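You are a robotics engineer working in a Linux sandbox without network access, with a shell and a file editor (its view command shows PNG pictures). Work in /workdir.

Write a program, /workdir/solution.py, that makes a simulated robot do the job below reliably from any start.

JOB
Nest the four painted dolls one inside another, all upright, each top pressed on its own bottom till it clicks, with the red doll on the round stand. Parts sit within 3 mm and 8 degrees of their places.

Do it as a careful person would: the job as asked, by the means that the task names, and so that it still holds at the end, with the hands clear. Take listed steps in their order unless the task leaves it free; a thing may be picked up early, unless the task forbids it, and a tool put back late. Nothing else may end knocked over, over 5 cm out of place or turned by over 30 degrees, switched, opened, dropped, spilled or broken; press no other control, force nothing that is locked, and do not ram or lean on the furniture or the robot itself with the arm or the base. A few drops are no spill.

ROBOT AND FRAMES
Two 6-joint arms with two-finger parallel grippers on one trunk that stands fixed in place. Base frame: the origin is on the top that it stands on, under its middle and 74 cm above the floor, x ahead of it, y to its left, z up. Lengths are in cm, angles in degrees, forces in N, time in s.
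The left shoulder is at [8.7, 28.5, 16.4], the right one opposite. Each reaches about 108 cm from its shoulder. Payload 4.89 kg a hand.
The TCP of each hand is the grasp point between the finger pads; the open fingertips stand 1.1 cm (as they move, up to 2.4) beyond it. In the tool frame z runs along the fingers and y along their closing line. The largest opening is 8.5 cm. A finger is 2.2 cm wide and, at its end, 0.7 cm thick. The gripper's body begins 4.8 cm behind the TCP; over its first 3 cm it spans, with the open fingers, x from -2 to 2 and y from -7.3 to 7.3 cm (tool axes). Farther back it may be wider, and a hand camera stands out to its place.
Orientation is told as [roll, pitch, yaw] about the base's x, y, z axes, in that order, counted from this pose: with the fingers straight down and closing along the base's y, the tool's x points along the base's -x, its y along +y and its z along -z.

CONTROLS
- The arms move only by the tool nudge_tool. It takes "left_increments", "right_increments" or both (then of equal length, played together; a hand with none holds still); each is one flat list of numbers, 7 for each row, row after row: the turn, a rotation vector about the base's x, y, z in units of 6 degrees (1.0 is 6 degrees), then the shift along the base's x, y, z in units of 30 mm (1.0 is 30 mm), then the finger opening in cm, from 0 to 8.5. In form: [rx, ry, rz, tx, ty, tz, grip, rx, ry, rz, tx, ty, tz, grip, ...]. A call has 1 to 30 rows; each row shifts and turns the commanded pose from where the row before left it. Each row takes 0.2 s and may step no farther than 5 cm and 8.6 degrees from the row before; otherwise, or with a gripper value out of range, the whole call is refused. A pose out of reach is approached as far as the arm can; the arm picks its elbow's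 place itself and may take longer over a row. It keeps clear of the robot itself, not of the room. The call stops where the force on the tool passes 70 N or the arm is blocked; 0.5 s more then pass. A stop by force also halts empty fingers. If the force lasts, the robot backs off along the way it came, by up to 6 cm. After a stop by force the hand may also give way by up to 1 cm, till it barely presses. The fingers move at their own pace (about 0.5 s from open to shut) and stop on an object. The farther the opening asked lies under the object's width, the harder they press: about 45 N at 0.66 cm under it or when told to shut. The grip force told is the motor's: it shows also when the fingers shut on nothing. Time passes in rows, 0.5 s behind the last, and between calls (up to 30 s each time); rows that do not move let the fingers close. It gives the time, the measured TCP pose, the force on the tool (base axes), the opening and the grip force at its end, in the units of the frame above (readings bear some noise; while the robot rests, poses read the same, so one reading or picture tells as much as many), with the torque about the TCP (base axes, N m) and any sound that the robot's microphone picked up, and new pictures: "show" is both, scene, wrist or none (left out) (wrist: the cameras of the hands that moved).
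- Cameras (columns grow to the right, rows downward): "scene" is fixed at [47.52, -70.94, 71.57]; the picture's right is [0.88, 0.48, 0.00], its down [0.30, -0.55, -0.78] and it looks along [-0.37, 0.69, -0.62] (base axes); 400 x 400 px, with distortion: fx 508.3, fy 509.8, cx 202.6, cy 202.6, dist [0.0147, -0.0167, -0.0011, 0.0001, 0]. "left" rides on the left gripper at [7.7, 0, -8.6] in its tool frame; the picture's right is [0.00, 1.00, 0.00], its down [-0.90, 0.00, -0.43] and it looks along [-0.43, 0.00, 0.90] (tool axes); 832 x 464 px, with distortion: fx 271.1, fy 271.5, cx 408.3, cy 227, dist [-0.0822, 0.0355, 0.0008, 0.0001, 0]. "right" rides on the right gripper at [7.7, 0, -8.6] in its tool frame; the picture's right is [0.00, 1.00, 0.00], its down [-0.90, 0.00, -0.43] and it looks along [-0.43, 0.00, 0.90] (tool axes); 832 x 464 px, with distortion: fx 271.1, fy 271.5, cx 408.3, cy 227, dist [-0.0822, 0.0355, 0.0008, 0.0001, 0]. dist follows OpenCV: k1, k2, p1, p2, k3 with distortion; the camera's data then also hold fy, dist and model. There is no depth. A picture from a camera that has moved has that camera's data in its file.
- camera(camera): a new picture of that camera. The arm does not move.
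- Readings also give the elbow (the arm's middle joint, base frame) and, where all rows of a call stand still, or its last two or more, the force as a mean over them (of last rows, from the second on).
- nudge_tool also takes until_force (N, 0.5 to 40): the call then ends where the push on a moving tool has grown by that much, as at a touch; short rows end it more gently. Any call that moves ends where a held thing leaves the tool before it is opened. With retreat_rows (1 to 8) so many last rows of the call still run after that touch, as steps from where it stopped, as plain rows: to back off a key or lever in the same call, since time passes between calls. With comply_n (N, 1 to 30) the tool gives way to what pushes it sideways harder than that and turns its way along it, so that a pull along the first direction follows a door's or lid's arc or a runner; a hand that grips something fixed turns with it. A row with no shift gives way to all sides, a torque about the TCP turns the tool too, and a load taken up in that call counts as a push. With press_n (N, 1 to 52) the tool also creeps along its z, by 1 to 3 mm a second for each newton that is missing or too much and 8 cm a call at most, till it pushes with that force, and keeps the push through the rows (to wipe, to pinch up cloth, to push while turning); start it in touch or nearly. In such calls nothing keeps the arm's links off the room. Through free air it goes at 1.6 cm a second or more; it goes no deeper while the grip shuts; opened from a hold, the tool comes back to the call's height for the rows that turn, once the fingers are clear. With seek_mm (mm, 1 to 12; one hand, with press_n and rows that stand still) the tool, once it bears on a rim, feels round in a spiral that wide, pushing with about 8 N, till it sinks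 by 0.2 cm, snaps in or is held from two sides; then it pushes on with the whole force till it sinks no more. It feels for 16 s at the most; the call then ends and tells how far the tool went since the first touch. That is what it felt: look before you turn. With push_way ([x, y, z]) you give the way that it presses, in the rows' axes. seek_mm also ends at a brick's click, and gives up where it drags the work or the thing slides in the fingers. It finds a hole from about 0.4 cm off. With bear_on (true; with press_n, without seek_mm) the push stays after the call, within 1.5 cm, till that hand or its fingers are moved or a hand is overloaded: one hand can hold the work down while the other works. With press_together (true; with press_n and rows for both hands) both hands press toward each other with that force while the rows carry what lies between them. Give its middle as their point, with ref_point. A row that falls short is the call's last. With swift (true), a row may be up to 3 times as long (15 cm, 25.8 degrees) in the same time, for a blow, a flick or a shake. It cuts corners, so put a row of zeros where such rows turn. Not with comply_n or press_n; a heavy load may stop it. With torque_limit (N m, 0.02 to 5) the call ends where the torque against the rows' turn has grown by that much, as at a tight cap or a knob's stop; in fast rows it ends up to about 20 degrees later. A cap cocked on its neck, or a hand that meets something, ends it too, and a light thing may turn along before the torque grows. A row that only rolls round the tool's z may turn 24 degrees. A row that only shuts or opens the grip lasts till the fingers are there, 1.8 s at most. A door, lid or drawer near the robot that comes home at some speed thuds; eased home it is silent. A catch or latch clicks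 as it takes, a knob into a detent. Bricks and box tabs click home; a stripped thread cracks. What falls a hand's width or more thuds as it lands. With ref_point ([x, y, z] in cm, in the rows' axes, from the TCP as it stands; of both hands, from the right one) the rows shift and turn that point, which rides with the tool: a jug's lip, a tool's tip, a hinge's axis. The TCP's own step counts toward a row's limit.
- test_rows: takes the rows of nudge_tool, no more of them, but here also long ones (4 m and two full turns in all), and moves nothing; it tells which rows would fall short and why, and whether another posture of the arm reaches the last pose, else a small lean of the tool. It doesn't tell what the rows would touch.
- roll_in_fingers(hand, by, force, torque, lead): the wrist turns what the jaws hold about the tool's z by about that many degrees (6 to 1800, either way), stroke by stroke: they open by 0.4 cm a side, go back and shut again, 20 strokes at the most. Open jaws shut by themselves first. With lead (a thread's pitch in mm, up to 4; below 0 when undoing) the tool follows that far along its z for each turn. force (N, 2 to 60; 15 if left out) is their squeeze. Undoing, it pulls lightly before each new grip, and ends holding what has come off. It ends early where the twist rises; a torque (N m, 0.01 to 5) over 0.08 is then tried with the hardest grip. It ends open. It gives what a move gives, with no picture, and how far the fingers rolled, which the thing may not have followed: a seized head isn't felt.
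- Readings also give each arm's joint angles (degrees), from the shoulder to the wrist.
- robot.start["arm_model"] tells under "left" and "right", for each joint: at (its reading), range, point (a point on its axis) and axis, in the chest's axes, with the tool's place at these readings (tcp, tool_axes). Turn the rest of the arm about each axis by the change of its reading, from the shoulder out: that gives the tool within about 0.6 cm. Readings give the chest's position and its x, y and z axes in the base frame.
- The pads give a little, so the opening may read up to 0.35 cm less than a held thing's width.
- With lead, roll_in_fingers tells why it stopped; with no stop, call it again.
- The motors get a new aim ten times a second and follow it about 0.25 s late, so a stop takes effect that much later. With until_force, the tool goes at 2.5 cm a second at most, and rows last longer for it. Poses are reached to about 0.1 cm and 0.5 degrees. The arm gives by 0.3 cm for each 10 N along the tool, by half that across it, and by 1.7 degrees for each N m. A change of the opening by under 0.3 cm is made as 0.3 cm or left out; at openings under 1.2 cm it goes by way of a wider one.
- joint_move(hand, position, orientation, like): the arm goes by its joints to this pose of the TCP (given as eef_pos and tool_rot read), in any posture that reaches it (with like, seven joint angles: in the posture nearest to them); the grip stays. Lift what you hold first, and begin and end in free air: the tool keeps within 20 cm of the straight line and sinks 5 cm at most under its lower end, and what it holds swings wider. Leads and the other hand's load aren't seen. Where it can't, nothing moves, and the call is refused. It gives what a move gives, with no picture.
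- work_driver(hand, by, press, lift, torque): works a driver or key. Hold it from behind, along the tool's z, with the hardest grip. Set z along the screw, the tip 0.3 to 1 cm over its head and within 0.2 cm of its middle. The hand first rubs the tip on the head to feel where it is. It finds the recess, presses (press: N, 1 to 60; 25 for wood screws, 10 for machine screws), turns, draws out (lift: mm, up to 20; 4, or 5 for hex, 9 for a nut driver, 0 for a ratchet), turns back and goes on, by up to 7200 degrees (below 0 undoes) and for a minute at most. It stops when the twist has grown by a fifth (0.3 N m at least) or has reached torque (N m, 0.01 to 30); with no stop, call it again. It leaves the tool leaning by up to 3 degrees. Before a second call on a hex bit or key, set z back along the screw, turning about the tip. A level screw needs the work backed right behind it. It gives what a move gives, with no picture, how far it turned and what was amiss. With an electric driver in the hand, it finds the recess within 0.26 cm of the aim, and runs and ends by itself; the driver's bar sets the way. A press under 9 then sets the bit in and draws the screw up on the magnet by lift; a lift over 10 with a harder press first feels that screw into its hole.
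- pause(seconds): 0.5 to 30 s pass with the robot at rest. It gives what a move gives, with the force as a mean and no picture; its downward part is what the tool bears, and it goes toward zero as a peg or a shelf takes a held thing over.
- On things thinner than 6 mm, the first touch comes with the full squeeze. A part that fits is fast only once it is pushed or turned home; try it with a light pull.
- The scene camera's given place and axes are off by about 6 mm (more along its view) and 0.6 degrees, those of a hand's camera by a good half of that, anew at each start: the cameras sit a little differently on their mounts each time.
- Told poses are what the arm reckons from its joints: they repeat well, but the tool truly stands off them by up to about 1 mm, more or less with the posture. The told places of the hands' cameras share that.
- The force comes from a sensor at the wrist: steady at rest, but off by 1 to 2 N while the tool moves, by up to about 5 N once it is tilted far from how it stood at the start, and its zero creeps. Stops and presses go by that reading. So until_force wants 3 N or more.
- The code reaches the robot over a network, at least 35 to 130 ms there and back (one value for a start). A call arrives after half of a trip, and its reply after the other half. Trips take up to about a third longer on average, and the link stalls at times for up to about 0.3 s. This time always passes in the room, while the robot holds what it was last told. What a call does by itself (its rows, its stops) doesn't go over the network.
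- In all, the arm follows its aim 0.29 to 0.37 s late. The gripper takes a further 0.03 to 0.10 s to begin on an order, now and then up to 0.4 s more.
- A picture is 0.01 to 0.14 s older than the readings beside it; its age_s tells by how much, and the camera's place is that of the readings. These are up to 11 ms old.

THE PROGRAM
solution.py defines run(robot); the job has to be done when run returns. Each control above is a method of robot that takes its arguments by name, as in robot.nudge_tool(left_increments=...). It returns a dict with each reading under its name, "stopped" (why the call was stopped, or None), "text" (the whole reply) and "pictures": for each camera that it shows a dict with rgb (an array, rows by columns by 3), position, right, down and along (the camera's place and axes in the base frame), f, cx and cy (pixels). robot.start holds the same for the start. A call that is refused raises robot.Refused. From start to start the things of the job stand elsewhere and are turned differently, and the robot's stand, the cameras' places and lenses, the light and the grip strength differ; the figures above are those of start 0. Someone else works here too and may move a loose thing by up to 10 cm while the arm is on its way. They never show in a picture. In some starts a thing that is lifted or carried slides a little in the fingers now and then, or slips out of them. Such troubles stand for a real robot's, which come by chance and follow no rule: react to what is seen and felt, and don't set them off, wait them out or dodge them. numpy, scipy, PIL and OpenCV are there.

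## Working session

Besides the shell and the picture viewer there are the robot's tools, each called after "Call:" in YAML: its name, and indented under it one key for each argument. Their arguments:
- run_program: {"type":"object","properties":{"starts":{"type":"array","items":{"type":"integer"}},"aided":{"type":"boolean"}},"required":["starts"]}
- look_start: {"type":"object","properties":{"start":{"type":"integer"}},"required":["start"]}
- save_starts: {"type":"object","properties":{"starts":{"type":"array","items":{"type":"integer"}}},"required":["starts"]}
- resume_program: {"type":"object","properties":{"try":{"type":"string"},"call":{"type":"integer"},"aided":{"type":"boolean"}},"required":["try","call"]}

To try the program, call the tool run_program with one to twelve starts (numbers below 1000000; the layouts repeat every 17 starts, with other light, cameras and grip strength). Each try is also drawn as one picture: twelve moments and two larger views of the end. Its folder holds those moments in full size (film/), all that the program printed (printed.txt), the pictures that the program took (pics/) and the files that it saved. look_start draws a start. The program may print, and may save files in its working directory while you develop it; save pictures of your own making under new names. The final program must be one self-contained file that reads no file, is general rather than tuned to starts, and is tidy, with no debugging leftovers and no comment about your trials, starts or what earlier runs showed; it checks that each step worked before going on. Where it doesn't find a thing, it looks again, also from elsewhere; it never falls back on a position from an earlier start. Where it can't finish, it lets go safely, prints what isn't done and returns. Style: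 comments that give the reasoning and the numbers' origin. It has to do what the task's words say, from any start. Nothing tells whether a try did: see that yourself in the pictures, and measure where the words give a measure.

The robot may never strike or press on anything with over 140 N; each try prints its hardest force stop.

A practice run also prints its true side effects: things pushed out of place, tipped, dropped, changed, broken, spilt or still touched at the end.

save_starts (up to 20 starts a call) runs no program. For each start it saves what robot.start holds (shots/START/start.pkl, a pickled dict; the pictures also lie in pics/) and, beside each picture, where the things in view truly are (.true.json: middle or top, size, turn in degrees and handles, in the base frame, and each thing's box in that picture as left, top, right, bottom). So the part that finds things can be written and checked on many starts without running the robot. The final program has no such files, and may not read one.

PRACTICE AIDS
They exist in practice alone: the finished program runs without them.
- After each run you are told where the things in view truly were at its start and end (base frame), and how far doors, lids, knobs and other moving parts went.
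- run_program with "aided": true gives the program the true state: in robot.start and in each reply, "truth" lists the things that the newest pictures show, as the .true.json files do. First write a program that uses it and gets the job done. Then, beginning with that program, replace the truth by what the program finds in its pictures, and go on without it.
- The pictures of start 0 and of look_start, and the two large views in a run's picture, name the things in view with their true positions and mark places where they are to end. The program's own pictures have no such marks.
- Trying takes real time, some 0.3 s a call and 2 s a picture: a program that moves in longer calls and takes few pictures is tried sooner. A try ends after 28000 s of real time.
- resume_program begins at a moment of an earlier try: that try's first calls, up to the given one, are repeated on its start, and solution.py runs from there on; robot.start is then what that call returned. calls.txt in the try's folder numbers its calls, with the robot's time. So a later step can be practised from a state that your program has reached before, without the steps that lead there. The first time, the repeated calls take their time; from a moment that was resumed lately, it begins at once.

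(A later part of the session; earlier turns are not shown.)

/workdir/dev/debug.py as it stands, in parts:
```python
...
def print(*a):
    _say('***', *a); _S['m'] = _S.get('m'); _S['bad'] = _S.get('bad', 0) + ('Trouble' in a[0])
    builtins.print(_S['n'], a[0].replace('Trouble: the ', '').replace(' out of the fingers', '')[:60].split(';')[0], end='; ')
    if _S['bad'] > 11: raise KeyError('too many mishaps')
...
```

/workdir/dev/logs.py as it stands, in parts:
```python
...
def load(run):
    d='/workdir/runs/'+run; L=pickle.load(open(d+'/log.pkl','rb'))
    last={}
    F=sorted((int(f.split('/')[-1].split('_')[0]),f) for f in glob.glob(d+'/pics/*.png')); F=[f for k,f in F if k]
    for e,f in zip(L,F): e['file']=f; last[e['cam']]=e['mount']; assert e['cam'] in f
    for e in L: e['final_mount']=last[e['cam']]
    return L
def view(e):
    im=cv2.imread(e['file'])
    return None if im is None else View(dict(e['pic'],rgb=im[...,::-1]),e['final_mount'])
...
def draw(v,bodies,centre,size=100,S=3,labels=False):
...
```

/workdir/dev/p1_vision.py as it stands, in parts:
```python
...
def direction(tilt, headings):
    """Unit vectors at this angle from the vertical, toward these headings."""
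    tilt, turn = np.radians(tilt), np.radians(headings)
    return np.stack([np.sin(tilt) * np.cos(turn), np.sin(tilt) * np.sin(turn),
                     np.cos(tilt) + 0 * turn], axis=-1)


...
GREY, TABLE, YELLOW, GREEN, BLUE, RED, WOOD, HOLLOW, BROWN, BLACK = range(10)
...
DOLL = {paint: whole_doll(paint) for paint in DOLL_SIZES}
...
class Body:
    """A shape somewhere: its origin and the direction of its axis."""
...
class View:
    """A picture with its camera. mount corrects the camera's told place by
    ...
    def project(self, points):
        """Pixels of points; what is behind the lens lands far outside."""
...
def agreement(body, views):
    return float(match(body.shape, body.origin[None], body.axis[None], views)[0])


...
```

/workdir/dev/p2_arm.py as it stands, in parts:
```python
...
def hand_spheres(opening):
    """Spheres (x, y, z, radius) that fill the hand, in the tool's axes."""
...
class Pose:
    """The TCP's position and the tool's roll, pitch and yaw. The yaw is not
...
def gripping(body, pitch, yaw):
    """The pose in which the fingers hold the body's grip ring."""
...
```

```bash
cd /workdir/runs; sed -n '/^\[239 /,/^\[326 /p' 018_start116/debug.txt | grep -v stock | cut -c1-230; echo; sed -n '3,/^\[196 /p' 018_start117/debug.txt | grep -v stock | cut -c1-230; echo; sed -n '/^\[197 /,/^\[313 /p' 018_start101/debug.txt | cut -c1-420; grep -B4 -A3 'not where' 018_start115/debug.txt | cut -c1-300;  grep -B4 -A4 'has turned' 018_start120/debug.txt | cut -c1-200
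```

```text
[239 242s]   heard None stopped stopped in row 4 (left hand): the held thing left the tool; the commanded pose is now the measured one [22.51, -9.86, 14.36] [0.0, -0.4, 0.1]
[239 242s] *** Trouble: the blue top slipped out of the fingers; looking the table over.
[239 242s] STEP free_hand []
[267 274s] STEP stand_up [('blue top', [23.8, -7.3, 1.7], 103, 48)]
[275 274s] PLAN blue top -> bare table [ 26. -20.   0.] right [ 63.  48. -40.] tests 64
[281 294s]   locate blue top [21.82 -9.57  2.33] tilt 103 s 0.50 q 0.93 err [-0.03 -0.15 -0.07] ttilt 103
[283 299s] *** Trouble: the fingers met something beside the blue top; looking the table over.
[283 299s] STEP free_hand []
[311 332s] STEP stand_up [('blue top', [23.8, -7.4, 1.7], 103, 47)]
[317 332s] PLAN blue top -> bare table [ 26. -20.   0.] left [ 63.  47. -40.] tests 76
[323 353s]   locate blue top [21.77 -9.57  2.33] tilt 103 s 0.48 q 0.91 err [-0.08 -0.14 -0.07] ttilt 103
[325 359s] *** Trouble: the fingers met something beside the blue top; looking the table over.
[325 359s] STEP free_hand []
[353 393s] STEP stand_up [('blue top', [23.8, -7.3, 1.7], 103, 49)]
[355 393s] PLAN blue top -> bare table [ 26. -20.   0.] right [ 63.  49. -40.] tests 84
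[361 413s]   locate blue top [21.82 -9.6   2.33] tilt 103 s 0.50 q 0.91 err [-0.03 -0.18 -0.07] ttilt 103
[363 418s] *** Trouble: the fingers met something beside the blue top; looking the table over.
[363 418s] STEP free_hand []
[391 451s] STEP stand_up [('blue top', [23.8, -7.3, 1.7], 103, 50)]
[395 451s] PLAN blue top -> bare table [ 26. -20.   0.] left [ 63.  50. -40.] tests 94
[401 471s]   locate blue top [21.78 -9.56  2.33] tilt 103 s 0.49 q 0.91 err [-0.07 -0.14 -0.07] ttilt 103
[403 476s] *** Trouble: the fingers met something beside the blue top; looking the table over.
[403 476s] STEP free_hand []
[431 509s] STEP stand_up [('blue top', [23.8, -7.3, 1.7], 103, 49)]
[439 509s] PLAN blue top -> bare table [ 26. -20.   0.] right [ 63.  49. -40.] tests 108
[445 529s]   locate blue top [21.83 -9.6   2.33] tilt 103 s 0.55 q 0.93 err [-0.02 -0.18 -0.07] ttilt 103
[447 535s] *** Trouble: the fingers met something beside the blue top; looking the table over.
[447 535s] STEP free_hand []
[475 567s] STEP stand_up [('blue top', [23.7, -7.4, 1.7], 103, 48)]
[481 567s] PLAN blue top -> bare table [ 26. -20.   0.] left [ 63.  48. -40.] tests 120
[487 586s]   locate blue top [21.79 -9.59  2.33] tilt 103 s 0.49 q 0.90 err [-0.07 -0.17 -0.07] ttilt 103
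[489 591s] *** Trouble: the fingers met something beside the blue top; looking the table over.
[489 591s] STEP free_hand []
[517 623s] STEP stand_up [('blue top', [23.7, -7.4, 1.7], 103, 50)]
[519 623s] PLAN blue top -> bare table [ 26. -20.   0.] right [ 63.  50. -40.] tests 128
[525 642s]   locate blue top [21.83 -9.61  2.33] tilt 103 s 0.51 q 0.93 err [-0.02 -0.19 -0.07] ttilt 103
[527 648s] *** Trouble: the fingers met something beside the blue top; looking the table over.
[527 648s] STEP free_hand []
[555 680s] STEP stand_up [('blue top', [23.7, -7.5, 1.7], 103, 49)]
[559 680s] PLAN blue top -> bare table [ 26. -20.   0.] left [ 63.  49. -40.] tests 138
[565 700s]   locate blue top [21.78 -9.6   2.33] tilt 103 s 0.48 q 0.91 err [-0.07 -0.17 -0.07] ttilt 103
[567 706s] *** Trouble: the fingers met something beside the blue top; looking the table over.
[567 706s] STEP free_hand []
[595 738s] STEP stand_up [('blue top', [23.7, -7.3, 1.7], 103, 49)]
[603 738s] PLAN blue top -> bare table [ 26. -20.   0.] right [ 63.  49. -40.] tests 152
[609 759s]   locate blue top [21.84 -9.61  2.33] tilt 103 s 0.50 q 0.94 err [-0.01 -0.19 -0.07] ttilt 103
[611 764s] *** Trouble: the fingers met something beside the blue top; looking the table over.
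[611 764s] STEP free_hand []
[639 797s] STEP stand_up [('blue top', [23.7, -7.4, 1.7], 103, 48)]
[645 797s] PLAN blue top -> bare table [ 26. -20.   0.] left [ 63.  48. -40.] tests 164
[651 815s]   locate blue top [21.75 -9.58  2.33] tilt 103 s 0.50 q 0.88 err [-0.1  -0.16 -0.07] ttilt 103
[653 821s] *** Trouble: the fingers met something beside the blue top; looking the table over.
[653 821s] STEP free_hand []
[681 853s] STEP stand_up [('blue top', [23.7, -7.4, 1.7], 103, 47)]
[683 853s] PLAN blue top -> bare table [ 26. -20.   0.] right [ 63.  47. -40.] tests 172
[689 873s]   locate blue top [21.82 -9.59  2.33] tilt 103 s 0.51 q 0.94 err [-0.03 -0.18 -0.07] ttilt 103
[691 878s] *** Trouble: the fingers met something beside the blue top; looking the table over.
[691 878s] Traceback (most recent call last):
  File "solution.py", line 1629, in work
    self.next_step()
    ~~~~~~~~~~~~~~^^
  File "solution.py", line 1608, in next_step
    self.stand_up(fallen[0])
    ~~~~~~~~~~~~~^^^^^^^^^^^
  File "solution.py", line 1704, in g
    r = f(self, *a, **k)
  File "solution.py", line 1526, in stand_up
    if body.lies and self.bring_forward(shape, upright):
                     ~~~~~~~~~~~~~~~~~~^^^^^^^^^^^^^^^^
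  File "solution.py", line 1515, in bring_forward
    if not self.carry(shape, spot, pitches or [(p, p) for p in (0, 25, 45, -25)], axis):
           ~~~~~~~~~~^^^^^^^^^^^^^^^^^^^^^^^^^^^^^^^^^^^^^^^^^^^^^^^^^^^^^^^^^^^^^^^^^^
  File "solution.py", line 1481, in carry
    self.grasp(shape, take, yaw)
    ~~~~~~~~~~^^^^^^^^^^^^^^^^^^
  File "solution.py", line 1383, in grasp
    raise Mishap(f"the fingers met something beside the {shape.name}")
<run_path>.Mishap: the fingers met something beside the blue top

During handling of the above exception, another exception occurred:

Traceback (most recent call last):
  File "solution.py", line 1729, in run
    try: _run(_Robot(robot))
         ~~~~^^^^^^^^^^^^^^^
  File "solution.py", line 1649, in run
    job.work()
    ~~~~~~~~^^
  File "solution.py", line 1633, in work
    print(f"Trouble: {mishap}; looking the table over.")
    ~~~~~^^^^^^^^^^^^^^^^^^^^^^^^^^^^^^^^^^^^^^^^^^^^^^^
  File "solution.py", line 1676, in print
    if _S['bad'] > 11: raise KeyError('too many mishaps')
                       ^^^^^^^^^^^^^^^^^^^^^^^^^^^^^^^^^^
KeyError: 'too many mishaps'

[691 878s] wall 899
[691 878s] end; cpu 162 pictures 90

[96 107s] PLAN yellow doll -> green bottom [ 31.26 -17.18   0.  ] left [ 0. -3.  0.] tests 27
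[102 116s]   locate yellow doll [45.83 26.34  1.11] tilt 93 s 0.58 q 0.83 err [-0.03 -0.02  0.  ] ttilt 93
[102 116s] *** A part has moved; planning anew.
[102 116s] STEP stand_up [('yellow doll', [44.5, 24.9, 1.0], 93, -133)]
[106 123s] PLAN yellow doll -> bare table [36. 20.  0.] right None tests 29
[109 123s] PLAN yellow doll -> bare table [36. 20.  0.] right [ 0. 47.  0.] tests 32
[115 134s]   locate yellow doll [45.87 26.35  1.11] tilt 93 s 0.67 q 0.82 err [ 0.02 -0.02  0.  ] ttilt 93
[119 139s]   locate yellow doll [45.81 26.32  1.11] tilt 93 s 0.47 q 0.89 err [-0.05 -0.04  0.  ] ttilt 93
[124 145s]   locate yellow doll [45.77 26.23  1.11] tilt 93 s 0.47 q 0.63 err [-0.12 -0.1   0.  ] ttilt 93
[132 154s]   load [33.97 20.03  2.6 ] slide 0.00 like 0.83 tilt 93 gap 2.0 err [ 0.17  0.03 -0.01] ttilt 93
[135 156s]   load [33.97 20.03  2.6 ] slide 0.00 like 0.83 tilt 93 gap 2.0 err [ 0.17  0.03 -0.01] ttilt 93
[140 162s]   push 0.2
[140 162s]   lower True off [-0.03  0.01 -0.02] clicked False gap 2.0
[144 166s]   locate yellow doll [33.82 19.98  1.11] tilt 93 s 0.72 q 0.82 err [0.01 0.02 0.  ] ttilt 93
[144 166s] STEP stand_up [('yellow doll', [35.8, 20.0, 1.0], 93, 1)]
[146 166s] PLAN yellow doll -> bare table [36. 20.  0.] right [ 53.   1. -40.] tests 37
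[152 176s]   locate yellow doll [33.67 19.93  1.11] tilt 93 s 0.70 q 0.95 err [-0.14 -0.02  0.  ] ttilt 93
[154 180s] *** Trouble: the fingers met something beside the yellow doll; looking the table over.
[154 180s] STEP free_hand []
[183 217s] STEP stand_up [('yellow doll', [35.8, 19.9, 1.0], 93, -1)]
[187 217s] PLAN yellow doll -> bare table [36. 20.  0.] left [ 53.  -1. -40.] tests 47
[193 236s]   locate yellow doll [33.65 19.98  1.11] tilt 93 s 0.73 q 0.94 err [-0.15  0.03  0.  ] ttilt 93
[195 240s] *** Trouble: the fingers met something beside the yellow doll; looking the table over.
[195 240s] STEP free_hand []
[223 275s] STEP stand_up [('yellow doll', [35.8, 19.9, 1.0], 93, -2)]
[225 275s] PLAN yellow doll -> bare table [36. 20.  0.] right [ 53.  -2. -40.] tests 55
[231 293s]   locate yellow doll [33.66 19.92  1.11] tilt 93 s 0.71 q 0.94 err [-0.14 -0.03  0.  ] ttilt 93
[233 298s] *** Trouble: the fingers met something beside the yellow doll; looking the table over.
[233 298s] STEP free_hand []
[261 332s] STEP stand_up [('yellow doll', [35.8, 19.9, 1.0], 93, -1)]
[263 332s] PLAN yellow doll -> bare table [36. 20.  0.] left [ 53.  -1. -40.] tests 63
[269 350s]   locate yellow doll [33.66 19.96  1.11] tilt 93 s 0.68 q 0.93 err [-0.15  0.01  0.  ] ttilt 93
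[271 354s] *** Trouble: the fingers met something beside the yellow doll; looking the table over.
[271 354s] STEP free_hand []
[299 387s] STEP stand_up [('yellow doll', [35.9, 19.9, 1.0], 93, -2)]
[301 387s] PLAN yellow doll -> bare table [36. 20.  0.] right [ 53.  -2. -40.] tests 71
[307 407s]   locate yellow doll [33.68 19.94  1.11] tilt 93 s 0.69 q 0.91 err [-0.13 -0.01  0.  ] ttilt 93
[309 412s] *** Trouble: the fingers met something beside the yellow doll; looking the table over.
[309 412s] STEP free_hand []
[337 446s] STEP stand_up [('yellow doll', [35.8, 20.0, 1.0], 93, -2)]
[341 446s] PLAN yellow doll -> bare table [36. 20.  0.] left [ 53.  -2. -40.] tests 81
[347 463s]   locate yellow doll [33.68 19.99  1.11] tilt 93 s 0.71 q 0.95 err [-0.13  0.04  0.  ] ttilt 93
[349 467s] *** Trouble: the fingers met something beside the yellow doll; looking the table over.
[349 467s] STEP free_hand []
[377 500s] STEP stand_up [('yellow doll', [35.7, 19.9, 1.0], 93, -5)]
[379 500s] PLAN yellow doll -> bare table [36. 20.  0.] right [ 53.  -5. -40.] tests 89
[385 520s]   locate yellow doll [33.67 19.93  1.11] tilt 93 s 0.68 q 0.92 err [-0.14 -0.02  0.  ] ttilt 93
[387 525s] *** Trouble: the fingers met something beside the yellow doll; looking the table over.
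[387 525s] STEP free_hand []
[415 560s] STEP stand_up [('yellow doll', [35.8, 19.9, 1.0], 93, -3)]
[417 560s] PLAN yellow doll -> bare table [36. 20.  0.] left [ 53.  -3. -40.] tests 97
[423 578s]   locate yellow doll [33.65 19.97  1.11] tilt 93 s 0.72 q 0.93 err [-0.15  0.01  0.  ] ttilt 93
[425 582s] *** Trouble: the fingers met something beside the yellow doll; looking the table over.
[425 582s] STEP free_hand []
[453 616s] STEP stand_up [('yellow doll', [35.8, 19.9, 1.0], 93, 0)]
[455 616s] PLAN yellow doll -> bare table [36. 20.  0.] right [ 53.  -0. -40.] tests 105
[461 634s]   locate yellow doll [33.66 19.93  1.11] tilt 93 s 0.67 q 0.92 err [-0.14 -0.02  0.  ] ttilt 93
[463 639s] *** Trouble: the fingers met something beside the yellow doll; looking the table over.
[463 639s] STEP free_hand []
[491 673s] STEP stand_up [('yellow doll', [35.7, 19.9, 1.0], 93, -6)]
[495 673s] PLAN yellow doll -> bare table [36. 20.  0.] left [ 53.  -6. -40.] tests 115
[501 691s]   locate yellow doll [33.67 19.96  1.11] tilt 93 s 0.71 q 0.94 err [-0.13  0.01  0.  ] ttilt 93
[503 696s] *** Trouble: the fingers met something beside the yellow doll; looking the table over.
[503 696s] STEP free_hand []
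[531 730s] STEP stand_up [('yellow doll', [35.7, 19.9, 1.0], 93, 2)]
[533 730s] PLAN yellow doll -> bare table [36. 20.  0.] right [ 53.   2. -40.] tests 123
[539 749s]   locate yellow doll [33.66 19.92  1.11] tilt 93 s 0.70 q 0.90 err [-0.15 -0.02  0.  ] ttilt 93
[541 754s] *** Trouble: the fingers met something beside the yellow doll; looking the table over.
[541 754s] STEP free_hand []
[569 790s] STEP stand_up [('yellow doll', [35.8, 19.9, 1.0], 93, -3)]
[571 790s] PLAN yellow doll -> bare table [36. 20.  0.] left [ 53.  -3. -40.] tests 131
[577 810s]   locate yellow doll [33.66 19.96  1.11] tilt 93 s 0.71 q 0.94 err [-0.14  0.01  0.  ] ttilt 93
[579 814s] *** Trouble: the fingers met something beside the yellow doll; looking the table over.
[579 814s] Traceback (most recent call last):
  File "solution.py", line 1629, in work
    self.next_step()
    ~~~~~~~~~~~~~~^^
  File "solution.py", line 1608, in next_step
    self.stand_up(fallen[0])
    ~~~~~~~~~~~~~^^^^^^^^^^^
  File "solution.py", line 1704, in g
    r = f(self, *a, **k)
  File "solution.py", line 1526, in stand_up
    if body.lies and self.bring_forward(shape, upright):
                     ~~~~~~~~~~~~~~~~~~^^^^^^^^^^^^^^^^
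  File "solution.py", line 1515, in bring_forward
    if not self.carry(shape, spot, pitches or [(p, p) for p in (0, 25, 45, -25)], axis):
           ~~~~~~~~~~^^^^^^^^^^^^^^^^^^^^^^^^^^^^^^^^^^^^^^^^^^^^^^^^^^^^^^^^^^^^^^^^^^
  File "solution.py", line 1481, in carry
    self.grasp(shape, take, yaw)
    ~~~~~~~~~~^^^^^^^^^^^^^^^^^^
  File "solution.py", line 1383, in grasp
    raise Mishap(f"the fingers met something beside the {shape.name}")
<run_path>.Mishap: the fingers met something beside the yellow doll

During handling of the above exception, another exception occurred:

Traceback (most recent call last):
  File "solution.py", line 1729, in run
    try: _run(_Robot(robot))
         ~~~~^^^^^^^^^^^^^^^
  File "solution.py", line 1649, in run
    job.work()
    ~~~~~~~~^^
  File "solution.py", line 1633, in work
    print(f"Trouble: {mishap}; looking the table over.")
    ~~~~~^^^^^^^^^^^^^^^^^^^^^^^^^^^^^^^^^^^^^^^^^^^^^^^
  File "solution.py", line 1676, in print
    if _S['bad'] > 11: raise KeyError('too many mishaps')
                       ^^^^^^^^^^^^^^^^^^^^^^^^^^^^^^^^^^
KeyError: 'too many mishaps'

[579 814s] wall 767
[579 814s] end; cpu 141 pictures 77

[197 197s]   heard None stopped stopped in row 4 (left hand): the held thing left the tool; the commanded pose is now the measured one [25.44, 13.87, 12.55] [-0.3, 0.1, 0.3]
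[197 197s] *** Trouble: the green doll slipped out of the fingers; looking the table over.
[197 197s] STEP free_hand []
[225 228s] stock 2 missing ['green doll'] [('blue top', [27.1, -14.5, 2.7], 0, 0.65), ('red top', [15.0, 12.0, 3.4], 0, 0.65), ('blue bottom', [25.4, 14.0, 2.2], 0, 0.63), ('red bottom', [36.5, -4.2, 2.7], 0, 0.57)]
[225 228s] STEP look_at [('green doll', [19.9, 11.9, 1.6], 93, -139)]
[231 246s] STEP seek False
[276 297s] stock 2 missing ['green doll'] [('blue top', [27.0, -14.5, 2.7], 0, 0.72), ('blue bottom', [25.3, 14.1, 2.2], 0, 0.58), ('red top', [15.0, 12.0, 3.4], 0, 0.54), ('red bottom', [36.6, -4.1, 2.7], 0, 0.47)]
[276 297s] STEP look_at [('green doll', [20.0, 11.9, 1.6], 93, -138)]
[282 331s] STEP look_at [('green doll', [-15.3, 34.4, 1.6], 93, 58)]
[297 337s] STEP look_at [('green doll', [-12.7, 36.2, 3.3], 0, 0)]
[312 341s] STEP seek False
[312 341s] *** Trouble: cannot find the green doll; looking the table over.
[312 341s] STEP free_hand []
[339 372s] stock 2 missing ['green doll'] [('red top', [15.0, 11.9, 3.4], 0, 0.65), ('blue top', [27.0, -14.3, 2.7], 0, 0.64), ('blue bottom', [25.4, 14.0, 2.2], 0, 0.63), ('red bottom', [36.5, -4.3, 2.7], 0, 0.57)]
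< truncated lines 229-237 >
...9, 2.2], 0, 0.63), ('red bottom', [36.5, -4.2, 2.7], 0, 0.6)]
[440 515s] STEP look_at [('green doll', [20.0, 11.8, 1.6], 93, -144)]
[446 533s] STEP seek False
[491 583s] stock 2 missing ['green doll'] [('blue top', [27.0, -14.4, 2.7], 0, 0.71), ('blue bottom', [25.4, 14.0, 2.2], 0, 0.57), ('red top', [15.0, 11.8, 3.4], 0, 0.55), ('red bottom', [36.6, -4.2, 2.7], 0, 0.49)]
[491 583s] STEP look_at [('green doll', [20.1, 12.1, 1.6], 93, -141)]
[497 619s] STEP look_at [('green doll', [-15.0, 34.6, 1.6], 93, 64)]
[512 625s] STEP seek False
[512 625s] *** Trouble: cannot find the green doll; looking the table over.
[512 625s] STEP free_hand []
[540 661s] stock 2 missing ['green doll'] [('blue top', [27.0, -14.5, 2.7], 0, 0.65), ('red top', [15.0, 11.9, 3.4], 0, 0.65), ('blue bottom', [25.4, 13.9, 2.2], 0, 0.62), ('red bottom', [36.6, -4.2, 2.7], 0, 0.6)]
[540 661s] STEP look_at [('green doll', [19.8, 11.8, 1.6], 93, -141)]
[546 678s] STEP seek False
[591 728s] stock 2 missing ['green doll'] [('blue top', [27.0, -14.5, 2.7], 0, 0.72), ('blue bottom', [25.3, 14.0, 2.2], 0, 0.58), ('red top', [14.9, 11.9, 3.4], 0, 0.54), ('red bottom', [36.6, -4.1, 2.7], 0, 0.48)]
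[591 728s] STEP look_at [('green doll', [19.9, 12.1, 1.6], 93, -139)]
[597 763s] STEP look_at [('green doll', [-14.5, 34.5, 1.6], 93, -92)]
[612 768s] STEP seek False
[612 768s] *** Trouble: cannot find the green doll; looking the table over.
[612 768s] STEP free_hand []
[639 799s] stock 2 missing ['green doll'] [('blue top', [27.1, -14.5, 2.7], 0, 0.66), ('red top', [15.0, 11.9, 3.4], 0, 0.65), ('blue bottom', [25.4, 13.9, 2.2], 0, 0.62), ('red bottom', [36.5, -4.2, 2.7], 0, 0.59)]
[639 799s] STEP look_at [('green doll', [19.9, 11.8, 1.6], 93, -138)]
[645 816s] STEP seek False
[690 866s] stock 2 missing ['green doll'] [('blue top', [27.1, -14.4, 2.7], 0, 0.71), ('blue bottom', [25.3, 14.0, 2.2], 0, 0.58), ('red top', [14.9, 12.0, 3.4], 0, 0.54), ('red bottom', [36.6, -4.2, 2.7], 0, 0.48)]
[690 866s] STEP look_at [('green doll', [20.0, 12.0, 1.6], 93, -138)]
[696 900s] STEP look_at [('green doll', [-14.8, 34.5, 1.6], 93, -101)]
[711 906s] STEP seek False
[711 906s] *** Trouble: cannot find the green doll; looking the table over.
[711 906s] STEP free_hand []
[738 937s] stock 2 missing ['green doll'] [('red top', [15.0, 12.0, 3.4], 0, 0.65), ('blue bottom', [25.3, 13.9, 2.2], 0, 0.65), ('blue top', [27.0, -14.4, 2.7], 0, 0.64), ('red bottom', [36.5, -4.2, 2.7], 0, 0.57)]
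[738 937s] STEP look_at [('green doll', [20.1, 11.9, 1.6], 93, -142)]
[744 955s] STEP seek True
[744 955s] STEP stand_up [('green doll', [20.1, 12.1, 1.6], 93, -139)]
[752 970s] PLAN green doll -> bare table [36. 12.  0.] left None tests 206
[755 970s] PLAN green doll -> bare table [36. 12.  0.] left [ 0. 41.  0.] tests 209
[766 984s]   locate green doll [22.58 14.26  1.77] tilt 93 s 0.18 q 0.66 err [-0.05 -0.02 -0.02] ttilt 94
[770 989s]   locate green doll [22.81 13.96  1.77] tilt 93 s 0.33 q 0.34 err [ 0.1  -0.22 -0.02] ttilt 94
[775 993s]   locate green doll [22.71 14.08  1.77] tilt 93 s 0.28 q 0.74 err [-0.05  0.03 -0.02] ttilt 94
[783 1005s]   load [32.59 12.04  3.29] slide 0.00 like 0.88 tilt 93 gap 3.31 err [ 0.03 -0.06 -0.09] ttilt 94
[786 1007s]   load [32.81 11.99  3.35] slide 0.00 like 0.88 tilt 93 gap 3.31 err [ 0.05 -0.01 -0.04] ttilt 94
[791 1012s]   push 1.0
[791 1012s]   lower True off [ 0.04 -0.06 -0.02] clicked False gap 3.31
[795 1015s]   locate green doll [32.74 11.71  1.77] tilt 93 s 0.42 q 0.93 err [ 0.08  0.02 -0.02] ttilt 94
[795 1015s] STEP stand_up [('green doll', [36.0, 11.7, 1.6], 93, 0)]
[797 1015s] PLAN green doll -> bare table [36. 12.  0.] left [ 53.   0. -40.] tests 215
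[803 1025s]   locate green doll [32.6  11.76  1.77] tilt 93 s 0.42 q 0.95 err [-0.07  0.08 -0.02] ttilt 94
[807 1030s]   locate green doll [32.62 11.81  1.77] tilt 93 s 0.45 q 0.62 err [-0.05  0.12 -0.02] ttilt 94
[811 1034s]   locate green doll [32.63 11.8   1.77] tilt 93 s 0.44 q 0.66 err [-0.03  0.04 -0.02] ttilt 94
[819 1043s]   load [35.95 12.04  1.54] slide 0.00 like 0.87 tilt 1 gap 3.31 err [-0.04  0.04 -0.03] ttilt 2
[822 1045s]   load [35.95 11.99  1.52] slide 0.00 like 0.86 tilt 0 gap 3.31 err [-0.05  0.09 -0.05] ttilt 1
[829 1052s]   push 0.8
[829 1052s]   lower True off [ 0.03  0.02 -0.02] clicked False gap 3.31
[833 1055s]   locate green doll [38.91 17.6   1.77] tilt 93 s 0.52 q 0.72 err [2.15 4.26 0.08] ttilt 0
[833 1055s] STEP stand_up [('green doll', [37.4, 14.7, 1.6], 93, -118)]
[837 1055s] PLAN green doll -> bare table [38. 14.  0.] left [  53. -118.  -40.] tests 222
[843 1064s]   locate green doll [36.17 12.03  0.  ] tilt 0 s 0.64 q 0.85 err [0.17 0.13 0.04] ttilt 0
[843 1064s] *** A part has moved; planning anew.
[845 1064s] PLAN green doll -> blue bottom [25.34 13.94  0.  ] left [  0. -37.   0.] tests 225
[852 1072s]   locate green doll [36.03 12.01  0.  ] tilt 0 s 0.53 q 0.83 err [0.03 0.11 0.04] ttilt 0
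[856 1077s]   locate green doll [36.01 12.04  0.  ] tilt 0 s 0.45 q 0.77 err [0.01 0.14 0.04] ttilt 0
[860 1081s]   locate green doll [36.04 12.04  0.  ] tilt 0 s 0.49 q 0.62 err [0.04 0.14 0.04] ttilt 0
[867 1088s]   load [29.41 20.41  5.86] slide 0.00 like 0.95 tilt 0 gap 2.35 err [-0.09  0.01 -0.  ] ttilt 0
[867 1088s]   locate blue bottom [25.64 14.16  0.  ] tilt 0 s 0.81 q 0.99 err [ 0.04  0.06 -0.02] ttilt 0
[870 1090s]   load [25.64 14.15  5.88] slide 0.00 like 0.92 tilt 0 gap 2.35 err [-0.16 -0.05  0.02] ttilt 0
[870 1090s]   locate blue bottom [25.56 14.09  0.  ] confirm s 0.60 q 0.79 d [-0.08 -0.07] err [-0.04 -0.01 -0.02] ttilt 0
[874 1097s]   push 2.1
[874 1097s]   lower True off [ 0.03 -0.   -0.  ] clicked False gap 2.35
[878 1100s]   locate blue bottom with a doll in it [25.59 14.09  0.  ] tilt 0 s 0.40 q 0.83 err [-0.01 -0.01 -0.02] ttilt 0
[880 1100s] PLAN blue top -> blue bottom with a doll in it [25.59 14.09  0.  ] left [ 0. 53.  0.] tests 230
[886 1108s]   locate blue top [ 27.19 -14.39   0.  ] tilt 0 s 0.82 q 0.85 err [ 0.09  0.01 -0.03] ttilt 0
[890 1113s]   locate blue top [ 27.07 -14.5    0.  ] tilt 0 s 0.75 q 0.83 err [-0.03 -0.1  -0.03] ttilt 0
[897 1120s]   locate blue top [ 27.15 -14.52   0.  ] tilt 0 s 0.82 q 0.74 err [-0.05 -0.02 -0.03] ttilt 0
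[906 1130s]   load [29.69 20.53  8.5 ] slide 0.00 like 0.97 tilt 0 gap 3.28 err [-0.12 -0.07  0.07] ttilt 0
[906 1130s]   locate blue bottom with a doll in it [25.62 14.17  0.  ] tilt 0 s 0.45 q 0.96 err [ 0.02  0.07 -0.02] ttilt 0
[909 1132s]   load [25.58 14.28  8.47] slide 0.00 like 0.96 tilt 0 gap 3.28 err [-0.11 -0.    0.04] ttilt 0
[909 1132s]   locate blue bottom with a doll in it [25.6  14.11  0.  ] confirm s 0.21 q 0.82 d [-0.03 -0.06] err [-0.    0.01 -0.02] ttilt 0
[914 1139s]   heard snap stopped stopped in row 5 (left hand): the force on the tool changed by as much as was asked; the commanded pose now li [25.6, 14.05, 8.47] [-0.3, -0.3, -0.4]
[914 1139s]   push 0.0
[914 1139s]   lower True off [-0.02 -0.    0.11] clicked True gap 3.28
[918 1142s]   locate blue doll [25.67 14.1   0.  ] tilt 0 s 0.77 q 0.85 err [-0.03 -0.   -0.02] ttilt 0
[920 1142s] PLAN blue doll -> red bottom [36.48 -4.19  0.  ] left [ 0. 58.  0.] tests 235
[925 1145s]   locate blue doll [25.67 14.07  0.  ] tilt 0 s 0.74 q 0.85 err [-0.03 -0.03 -0.02] ttilt 0
[929 1151s]   locate blue doll [25.63 14.09  0.  ] tilt 0 s 0.68 q 0.91 err [-0.07 -0.01 -0.02] ttilt 0
[933 1154s]   locate blue doll [25.61 14.11  0.  ] tilt 0 s 0.74 q 0.76 err [-0.09  0.01 -0.02] ttilt 0
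[937 1158s]   heard None stopped stopped in row 9 (left hand): the held thing left the tool; the commanded pose is now the measured one [37.77, 4.68, 10.35] [-0.2, 0.8, 0.3]
[937 1158s] *** Trouble: the blue doll slipped out of the fingers; looking the table over.
[937 1158s] STEP free_hand []
[965 1189s] stock 4 missing [] [('red top', [14.9, 11.9, 3.4], 0, 0.7), ('blue doll', [37.6, 5.6, 2.2], 93, 0.65), ('red bottom', [36.5, -4.2, 2.7], 0, 0.57)]
[965 1189s] STEP stand_up [('blue doll', [37.6, 5.6, 2.2], 93, -36)]
[969 1203s] PLAN blue doll -> bare table [38. 10.  0.] left None tests 244
[972 1203s] PLAN blue doll -> bare table [38. 10.  0.] left [  0. -36.   0.] tests 247
[978 1211s]   locate blue doll [33.81  8.4   2.45] tilt 93 s 0.57 q 0.76 err [0.07 0.01 0.03] ttilt 92
[982 1217s]   locate blue doll [33.78  8.42  2.45] tilt 93 s 0.58 q 0.74 err [0.04 0.04 0.03] ttilt 92
[989 1223s]   locate blue doll [33.81  8.5   2.45] tilt 93 s 0.57 q 0.73 err [-0.03  0.12  0.03] ttilt 92
[997 1229s]   load [33.42 10.02  3.95] slide 0.00 like 0.96 tilt 93 gap 4.55 err [-0.    0.02 -0.05] ttilt 92
[1000 1231s]   load [33.42 10.01  3.97] slide 0.00 like 0.96 tilt 93 gap 4.55 err [-0.    0.01 -0.05] ttilt 92
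[1006 1237s]   push 1.7
[1006 1237s]   lower True off [-0.01 -0.05 -0.01] clicked False gap 4.55
[1010 1240s]   locate blue doll [33.41  9.92  2.45] tilt 93 s 0.59 q 0.76 err [-0.01  0.02  0.03] ttilt 92
[1010 1240s] STEP stand_up [('blue doll', [38.0, 9.9, 2.2], 93, 0)]
[1012 1240s] PLAN blue doll -> bare table [38. 10.  0.] left [ 53.  -0. -40.] tests 252
[1018 1246s]   locate blue doll [33.31  9.9   2.45] tilt 93 s 0.66 q 0.82 err [-0.11  0.01  0.03] ttilt 92
[1022 1252s]   locate blue doll [33.38  9.95  2.45] tilt 93 s 0.64 q 0.73 err [-0.04  0.06  0.03] ttilt 92
[1029 1259s]   locate blue doll [33.33 10.11  2.45] tilt 93 s 0.66 q 0.76 err [-0.09  0.08  0.03] ttilt 92
[1037 1267s]   load [37.98  9.99  1.5 ] slide 0.00 like 0.91 tilt 0 gap 4.55 err [-0.03  0.09 -0.12] ttilt 1
[1040 1269s]   load [37.94  9.99  1.48] slide 0.00 like 0.92 tilt 0 gap 4.55 err [ 0.06  0.09 -0.14] ttilt 1
[1046 1275s]   push 1.0
[1046 1275s]   lower True off [-0.    0.   -0.12] clicked False gap 4.55
[1050 1278s]   locate blue doll [38.06 10.    0.  ] tilt 0 s 0.57 q 0.66 err [ 0.06  0.   -0.02] ttilt 0
[1052 1278s] PLAN blue doll -> red bottom [36.47 -4.23  0.  ] left [0. 2. 0.] tests 257
[1058 1284s]   locate blue doll [37.96 10.    0.  ] tilt 0 s 0.67 q 0.71 err [-0.04 -0.   -0.02] ttilt 0
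[1062 1289s]   locate blue doll [37.95 10.01  0.  ] tilt 0 s 0.63 q 0.76 err [-0.05  0.01 -0.02] ttilt 0
[1069 1295s]   locate blue doll [37.94 10.09  0.  ] tilt 0 s 0.64 q 0.69 err [-0.06  0.09 -0.02] ttilt 0
[1076 1301s]   load [44.09 -3.28  6.92] slide 0.00 like 0.97 tilt 0 gap 3.28 err [-0.01  0.02  0.  ] ttilt 0
[1076 1301s]   locate red bottom [36.69 -4.14  0.  ] tilt 0 s 0.83 q 0.75 err [0.09 0.06 0.03] ttilt 0
[1079 1304s]   load [36.78 -4.1   6.94] slide 0.00 like 0.93 tilt 0 gap 3.28 err [-0.03  0.    0.02] ttilt 0
[1079 1304s]   locate red bottom [36.67 -4.18  0.  ] confirm s 0.57 q 0.92 d [-0.03 -0.04] err [0.07 0.02 0.03] ttilt 0
[1085 1314s]   push 1.7
[1085 1314s]   lower True off [ 0.07 -0.01  0.04] clicked False gap 3.28
[1089 1317s]   locate red bottom with a doll in it [36.65 -4.17  0.  ] tilt 0 s 0.51 q 0.88 err [0.05 0.03 0.03] ttilt 0
[1091 1317s] PLAN red top -> red bottom with a doll in it [36.65 -4.17  0.  ] left [0. 2. 0.] tests 262
[1097 1322s]   locate red top [15.04 11.97  0.  ] tilt 0 s 0.64 q 0.94 err [0.04 0.07 0.02] ttilt 0
[1101 1328s]   locate red top [14.93 12.01  0.  ] tilt 0 s 0.66 q 0.89 err [-0.07  0.11  0.02] ttilt 0
[1107 1334s]   locate red top [14.94 12.12  0.  ] tilt 0 s 0.62 q 0.80 err [-0.06  0.02  0.02] ttilt 0
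[1115 1343s]   load [44.15 -5.86 10.57] slide 0.50 like 0.85 tilt 0 gap 4.03 err [-0.07  0.03 -0.01] ttilt 1
[1115 1343s]   locate red bottom with a doll in it [36.75 -4.15  0.  ] tilt 0 s 0.49 q 0.87 err [0.15 0.05 0.03] ttilt 0
[1118 1345s]   load [36.73 -4.11 11.1 ] slide 0.50 like 0.83 tilt 0 gap 4.03 err [-0.06  0.09  0.02] ttilt 1
[1118 1345s]   locate red bottom with a doll in it [36.64 -4.18  0.  ] confirm s 0.29 q 0.88 d [-0.1  -0.04] err [0.04 0.02 0.03] ttilt 0
[1124 1354s]   heard snap stopped stopped in row 5 (left hand): the force on the tool changed by as much as was asked; the commanded pose now li [36.55, -4.22, 10.53] [0.3, 0.6, 0.3]
[1124 1354s]   push 0.0
[1124 1354s]   lower True off [-0.04  0.02  0.03] clicked True gap 4.03
[1128 1357s]   locate red doll [36.65 -4.19  0.  ] tilt 0 s 0.62 q 0.98 err [0.05 0.01 0.03] ttilt 0
[1130 1357s] PLAN red doll -> stand [25.5  0.   0. ] left [  0. -13.   0.] tests 267
[1135 1360s]   locate red doll [36.63 -4.2   0.  ] tilt 0 s 0.63 q 0.98 err [ 0.03 -0.    0.03] ttilt 0
[1139 1366s]   locate red doll [36.64 -4.16  0.  ] tilt 0 s 0.69 q 0.89 err [0.04 0.04 0.03] ttilt 0
[1143 1370s]   locate red doll [36.65 -4.15  0.  ] tilt 0 s 0.68 q 0.78 err [0.05 0.05 0.03] ttilt 0
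[1151 1375s]   load [32.9  -2.4   3.43] slide 0.00 like 0.97 tilt 0 gap 4.15 err [-0.   -0.   -0.04] ttilt 0
[1151 1375s]   locate stand [25.58  0.01  0.  ] tilt 0 s 0.96 q 1.00 
[1154 1378s]   load [25.54 -0.03  3.42] slide 0.00 like 0.97 tilt 0 gap 4.15 err [ 0.04  0.07 -0.05] ttilt 0
[1154 1378s]   locate stand [25.5   0.02  0.  ] confirm s 0.82 q 0.98 d [-0.08  0.01] 
[1161 1385s]   push 2.9
[1162 1386s]   lower True off [ 0.04 -0.01  0.05] clicked False gap 4.15
[1166 1389s]   locate red doll [25.51  0.    1.6 ] tilt 0 s 0.63 q 0.98 err [0.01 0.   0.03] ttilt 0
[1166 1389s]   centred True seen off [0.05 0.01 1.6 ] stand [25.46 -0.01  0.  ] [25.5  0.   0. ] true [25.5, 0.0, 4.3]
[1170 1396s] *** The dolls are nested and on the stand.
[1170 1396s] wall 1778
[1170 1396s] end; cpu 483 pictures 173
[205 215s]   lower True off [ 0.05 -0.03  0.04] clicked False gap 2.4
[209 218s]   locate blue bottom with a doll in it [ 34.93 -16.33   0.  ] tilt 0 s 0.51 q 0.87 err [-0.07  0.07 -0.02] ttilt 0
[211 218s] PLAN blue top -> blue bottom with a doll in it [ 34.93 -16.33   0.  ] left [  0. -41.   0.] tests 42
[217 224s]   locate blue top [ 14.5  -22.04   0.  ] tilt 0 s 0.69 q 0.83 err [-0.    0.06 -0.03] ttilt 0
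[221 230s] *** Trouble: the blue top is not where it was; looking the table over.
[221 230s] STEP free_hand []
[256 268s] stock 3 missing [] [('blue top', [8.5, -14.6, 2.7], 0, 0.89), ('red top', [28.9, 22.0, 3.4], 0, 0.69), ('red bottom', [52.1, -23.4, 2.7], 0, 0.49), ('blue bottom with a doll in it', [34.9, -16.3, 3.5], 0, 0.43)]
[258 268s] PLAN blue top -> blue bottom with a doll in it [ 34.87 -16.34   0.  ] right [0. 6. 0.] tests 54
[389 418s]   locate red doll [40.85  0.58  0.  ] tilt 0 s 0.51 q 0.90 err [ 0.05 -0.02  0.03] ttilt 0
[396 424s]   locate red doll [40.83  0.61  0.  ] tilt 0 s 0.54 q 0.87 err [0.03 0.01 0.03] ttilt 0
[404 430s]   load [37.91  7.45  1.94] slide 1.45 like 0.44 tilt 0 gap 3.78 err [-0.09 -0.15  0.47] ttilt 0
[404 430s]   locate stand [30.58  5.04  0.  ] tilt 0 s 0.96 q 0.93 
[407 432s] *** Trouble: the red doll has turned in the fingers; looking the table over.
[407 432s] STEP free_hand []
[441 472s] stock 6 missing [] [('red doll', [43.4, -1.6, 5.9], 0, 0.56)]
[443 472s] PLAN red doll -> stand [30.55  5.03  0.  ] left [ 0. -6.  0.] tests 78
[449 481s]   locate red doll [43.43 -1.47  0.  ] tilt 0 s 0.60 q 0.95 err [-0.07  0.03  0.03] ttilt 0
```

```bash
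cd /workdir/dev; cat > t_v3.py <<'EOF'
from logs import *
L=load('018_start101'); ims=[]
for n in (220,231,282,766,770,833):
    e=min(L,key=lambda e:abs(e['n']-n)); v=view(e); t=e['truth'].get('green doll bottom') or e['truth'].get('green doll top')
    if not t: print(n,'no'); continue
    N=[x for x in e['notes'] if x[0]=='green doll']; print(e['n'],e['cam'],t['centre'],[(round(agreement(Body(DOLL[GREEN],*x[1:3]),[v]),2),round(float(x[3]),2)) for x in N],v.table_colour)
    ims.append(np.vstack([draw(v,[],t['centre'],120,2),draw(v,[],t['centre'],120,2,True)]))
cv2.imwrite('v.png',np.hstack(ims))
L=load('018_start117'); e=[e for e in L if e['n']==152][0]; b=Body(DOLL[YELLOW],[33.67,19.93,1.11],direction(93,1)); print(e['pose'],gripping(b,53,1).position)
EOF
python3 t_v3.py; cp ../solution.py /tmp/sol_dbg.py; cat > ../solution.py <<'EOF'
import numpy as np
def run(robot):
    s=robot.start; print(s['right_eef_pos'],s['right_tool_rot'],s['right_force'],s['right_opening'])
    z=s['right_eef_pos'][2]
    for k in range(14):
        dz=-(z-3.4) if k==0 else -0.12
        n=int(np.ceil(abs(dz)/1.0))
        r=robot.nudge_tool(right_increments=[0,0,0,0,0,dz/n/3,3.56]*n,until_force=4)
        print(r['right_eef_pos'],r['right_force'],r['right_wrist_torque'],r['right_elbow'],str(r['stopped'])[:90])
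        if r['stopped']: break
    robot.camera(camera='scene')
EOF
```

```text
220 right [21.4, 13.2, 1.7] [] [142.54 167.37 139.4 ]
231 right [21.4, 13.2, 1.7] [(0.23, 0.75), (0.21, 0.36), (0.23, 0.75), (0.28, 0.38), (0.24, 0.76), (0.11, 0.36), (-0.03, 0.54), (0.03, 0.51), (0.01, 0.44)] [127.96 150.13 124.52]
282 left [21.4, 13.2, 1.7] [(0.2, 0.74), (0.09, 0.33), (0.17, 0.33), (0.2, 0.32), (0.17, 0.43), (0.2, 0.74), (0.15, 0.36), (0.2, 0.72), (0.18, 0.48), (0.2, 0.72), (0.24, 0.44)] [148.5  165.46 132.03]
766 left [21.4, 13.2, 1.7] [(0.18, 0.66), (0.2, 0.35), (0.24, 0.35), (0.17, 0.66), (0.14, 0.36), (0.12, 0.35), (0.16, 0.35), (0.21, 0.34), (0.12, 0.4)] [151.31 170.06 135.04]
770 left [21.4, 13.2, 1.7] [(0.33, 0.34), (0.36, 0.16), (0.29, 0.33), (0.26, 0.34), (0.2, 0.29), (0.32, 0.14), (0.15, 0.34), (0.04, 0.38), (0.3, 0.27)] [130.12 146.91 115.67]
833 left [36.0, 11.9, 1.6] [(0.43, 0.69), (0.42, 0.67), (0.11, 0.36), (0.19, 0.34), (0.42, 0.68), (0.33, 0.45), (0.13, 0.32), (0.52, 0.72)] [168.33 189.36 152.64]
(array([36.85, 20.05,  8.06]), array([ 0.1, 52.9,  1.1])) [36.73 19.98  2.62]
```

Call:
resume_program:
  try: "018_start117"
  call: 153
  aided: true

```text
start 117: the program ran to its end; ended at 180 s after 2 calls; force stops 0; side effects: nest blue is still touched; picture: runs/019_start117/film.png
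truly, at the start (base frame, cm): red doll bottom middle [38.4, -7.8, 2.7], turned 125.0 degrees; blue doll bottom middle [46.1, 18.2, 2.2], turned 163.0 degrees; green doll bottom middle [31.4, -17.2, 1.6], turned -117.0 degrees; little yellow doll middle [40.2, 20.2, 2.0], turned 135.0 degrees; green doll top middle [23.1, 36.1, 1.9], turned -152.0 degrees; blue doll top middle [13.8, -21.3, 2.7], turned 54.0 degrees; red doll top middle [13.1, 9.5, 3.4], turned -107.0 degrees
truly, at the end (base frame, cm): red doll bottom middle [38.4, -7.8, 2.7], turned 125.0 degrees; blue doll bottom middle [46.1, 18.2, 2.2], turned 163.0 degrees; green doll bottom middle [31.4, -17.2, 1.6], turned -117.0 degrees; little yellow doll middle [35.8, 20.0, 1.0], turned -88.0 degrees; green doll top middle [23.1, 36.1, 1.9], turned -152.0 degrees; blue doll top middle [13.8, -21.3, 2.7], turned 54.0 degrees; red doll top middle [13.1, 9.5, 3.4], turned -107.0 degrees
[36.77, 20.02, 8.06] [-0.2, 53.3, 1.4] [1.1, -0.5, -0.4] 3.6
[36.77, 19.98, 3.62] [1.4, -0.5, 0.9] [0.18, 0.09, -0.09] [32.1, -17.8, 39.61] stopped in row 5 (right hand): the force on the tool changed by as much as was asked; the
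```

View /workdir/dev/v.png

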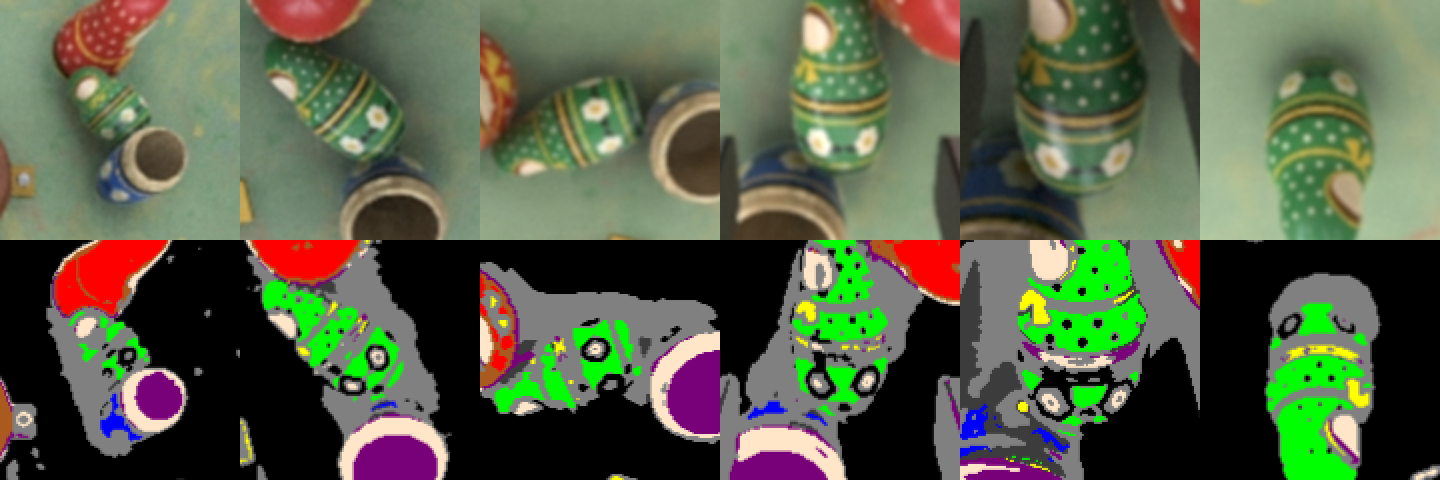

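```bash
cd /workdir/dev; cp /tmp/sol_dbg.py ../solution.py; ls ../runs/019_start117/pics ../runs/019_start117/film | tr '\n' ' '; cat > t_hand.py <<'EOF'
from logs import *
import json,glob
f=sorted(glob.glob('../runs/019_start117/pics/*scene.png'))[-1]; c=json.load(open(f[:-3]+'json')); print(c)
im=cv2.imread(f); v=View(dict(c,rgb=im[...,::-1]))
P=Pose([36.77,19.98,3.62],[0,53,1.2]); p=v.project(np.array([42,20,7.])); S=8; size=110
out=cv2.resize(cv2.getRectSubPix(im,(size,size),tuple(map(float,p))),None,fx=S,fy=S,interpolation=cv2.INTER_CUBIC)
for x,y,z,r in hand_spheres(3.6):
    w=P.position+P.axes@[x,y,z]; q=v.project(w); R=r*c['f']/((w-v.eye)@v.axes[2])
    cv2.circle(out,tuple(((q-p+size/2)*S).astype(int)),int(R*S),(255,0,255))
cv2.imwrite('v.png',out)
EOF
python3 t_hand.py
```

```text
../runs/019_start117/film: 00_0s.png 01_12s.png 02_29s.png 03_45s.png 04_64s.png 05_76s.png 06_95s.png 07_106s.png 08_129s.png 09_146s.png 10_173s.png 11_180s.png  ../runs/019_start117/pics: 181_scene.json 181_scene.png {'position': [125.23, 58.93, 131.9], 'right': [-0.4532, 0.8914, 0.0], 'down': [0.6409, 0.3258, -0.6951], 'along': [-0.6196, -0.315, -0.7189], 'f': 534.5, 'cx': 202.6, 'cy': 202.6, 'fy': 536.1, 'dist': [0.0147, -0.0167, -0.0011, 0.0001, 0], 'model': 'radial', 'age_s': 0.121}
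```

View /workdir/dev/v.png

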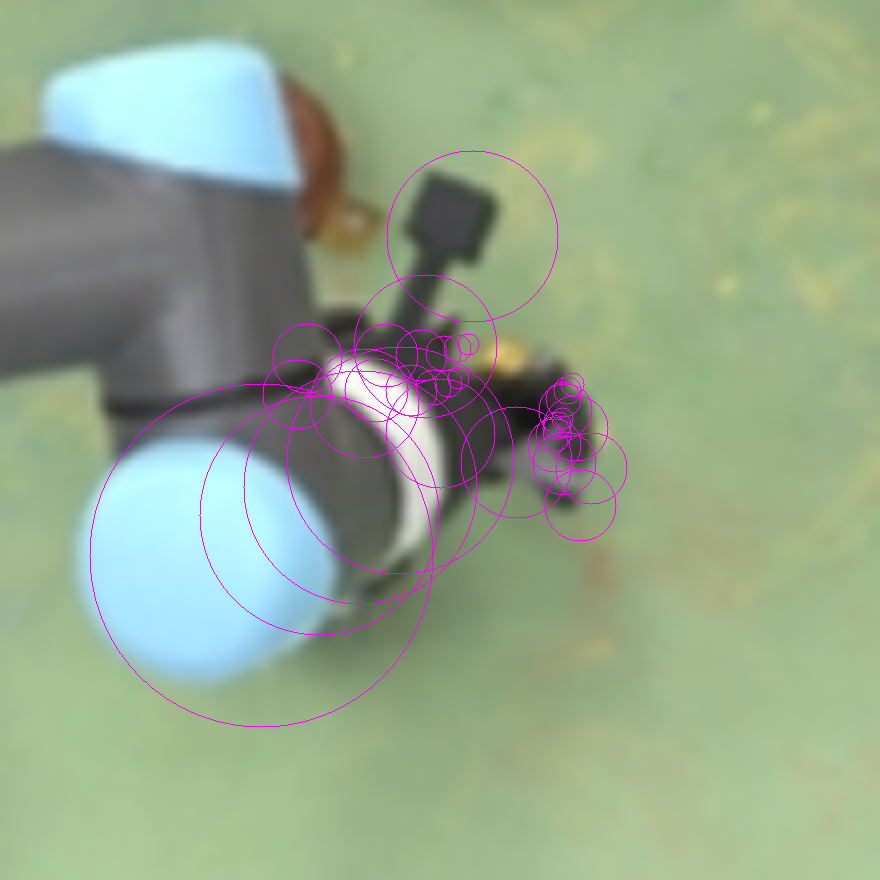

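```bash
cd /workdir/dev; cat > ../solution.py <<'EOF'
import numpy as np
def run(robot):
    s=robot.start; p=np.array(s['right_eef_pos'])
    def go(g,step=2.0,**k):
        nonlocal p
        d=np.array(g)-p; n=int(np.ceil(np.linalg.norm(d)/step))
        r=robot.nudge_tool(right_increments=[0,0,0,*(d/n/3),3.56]*n,**k); p=np.array(r['right_eef_pos']); return r
    go([p[0],p[1],14]); go([30,-7.8,14])
    for x in (35,33.5,32,30.5,29,27.5,26,24.5,23):
        go([x,-7.8,p[2]]); r=go([x,-7.8,2.5],1.0,until_force=4)
        t=[t['centre'] for t in r.get('truth',[]) if t['name']=='red doll bottom']
        print(x,p,r['right_force'],bool(r['stopped']),t)
        go([x,-7.8,p[2]+1.5])
EOF
```

```text
(no output)
```

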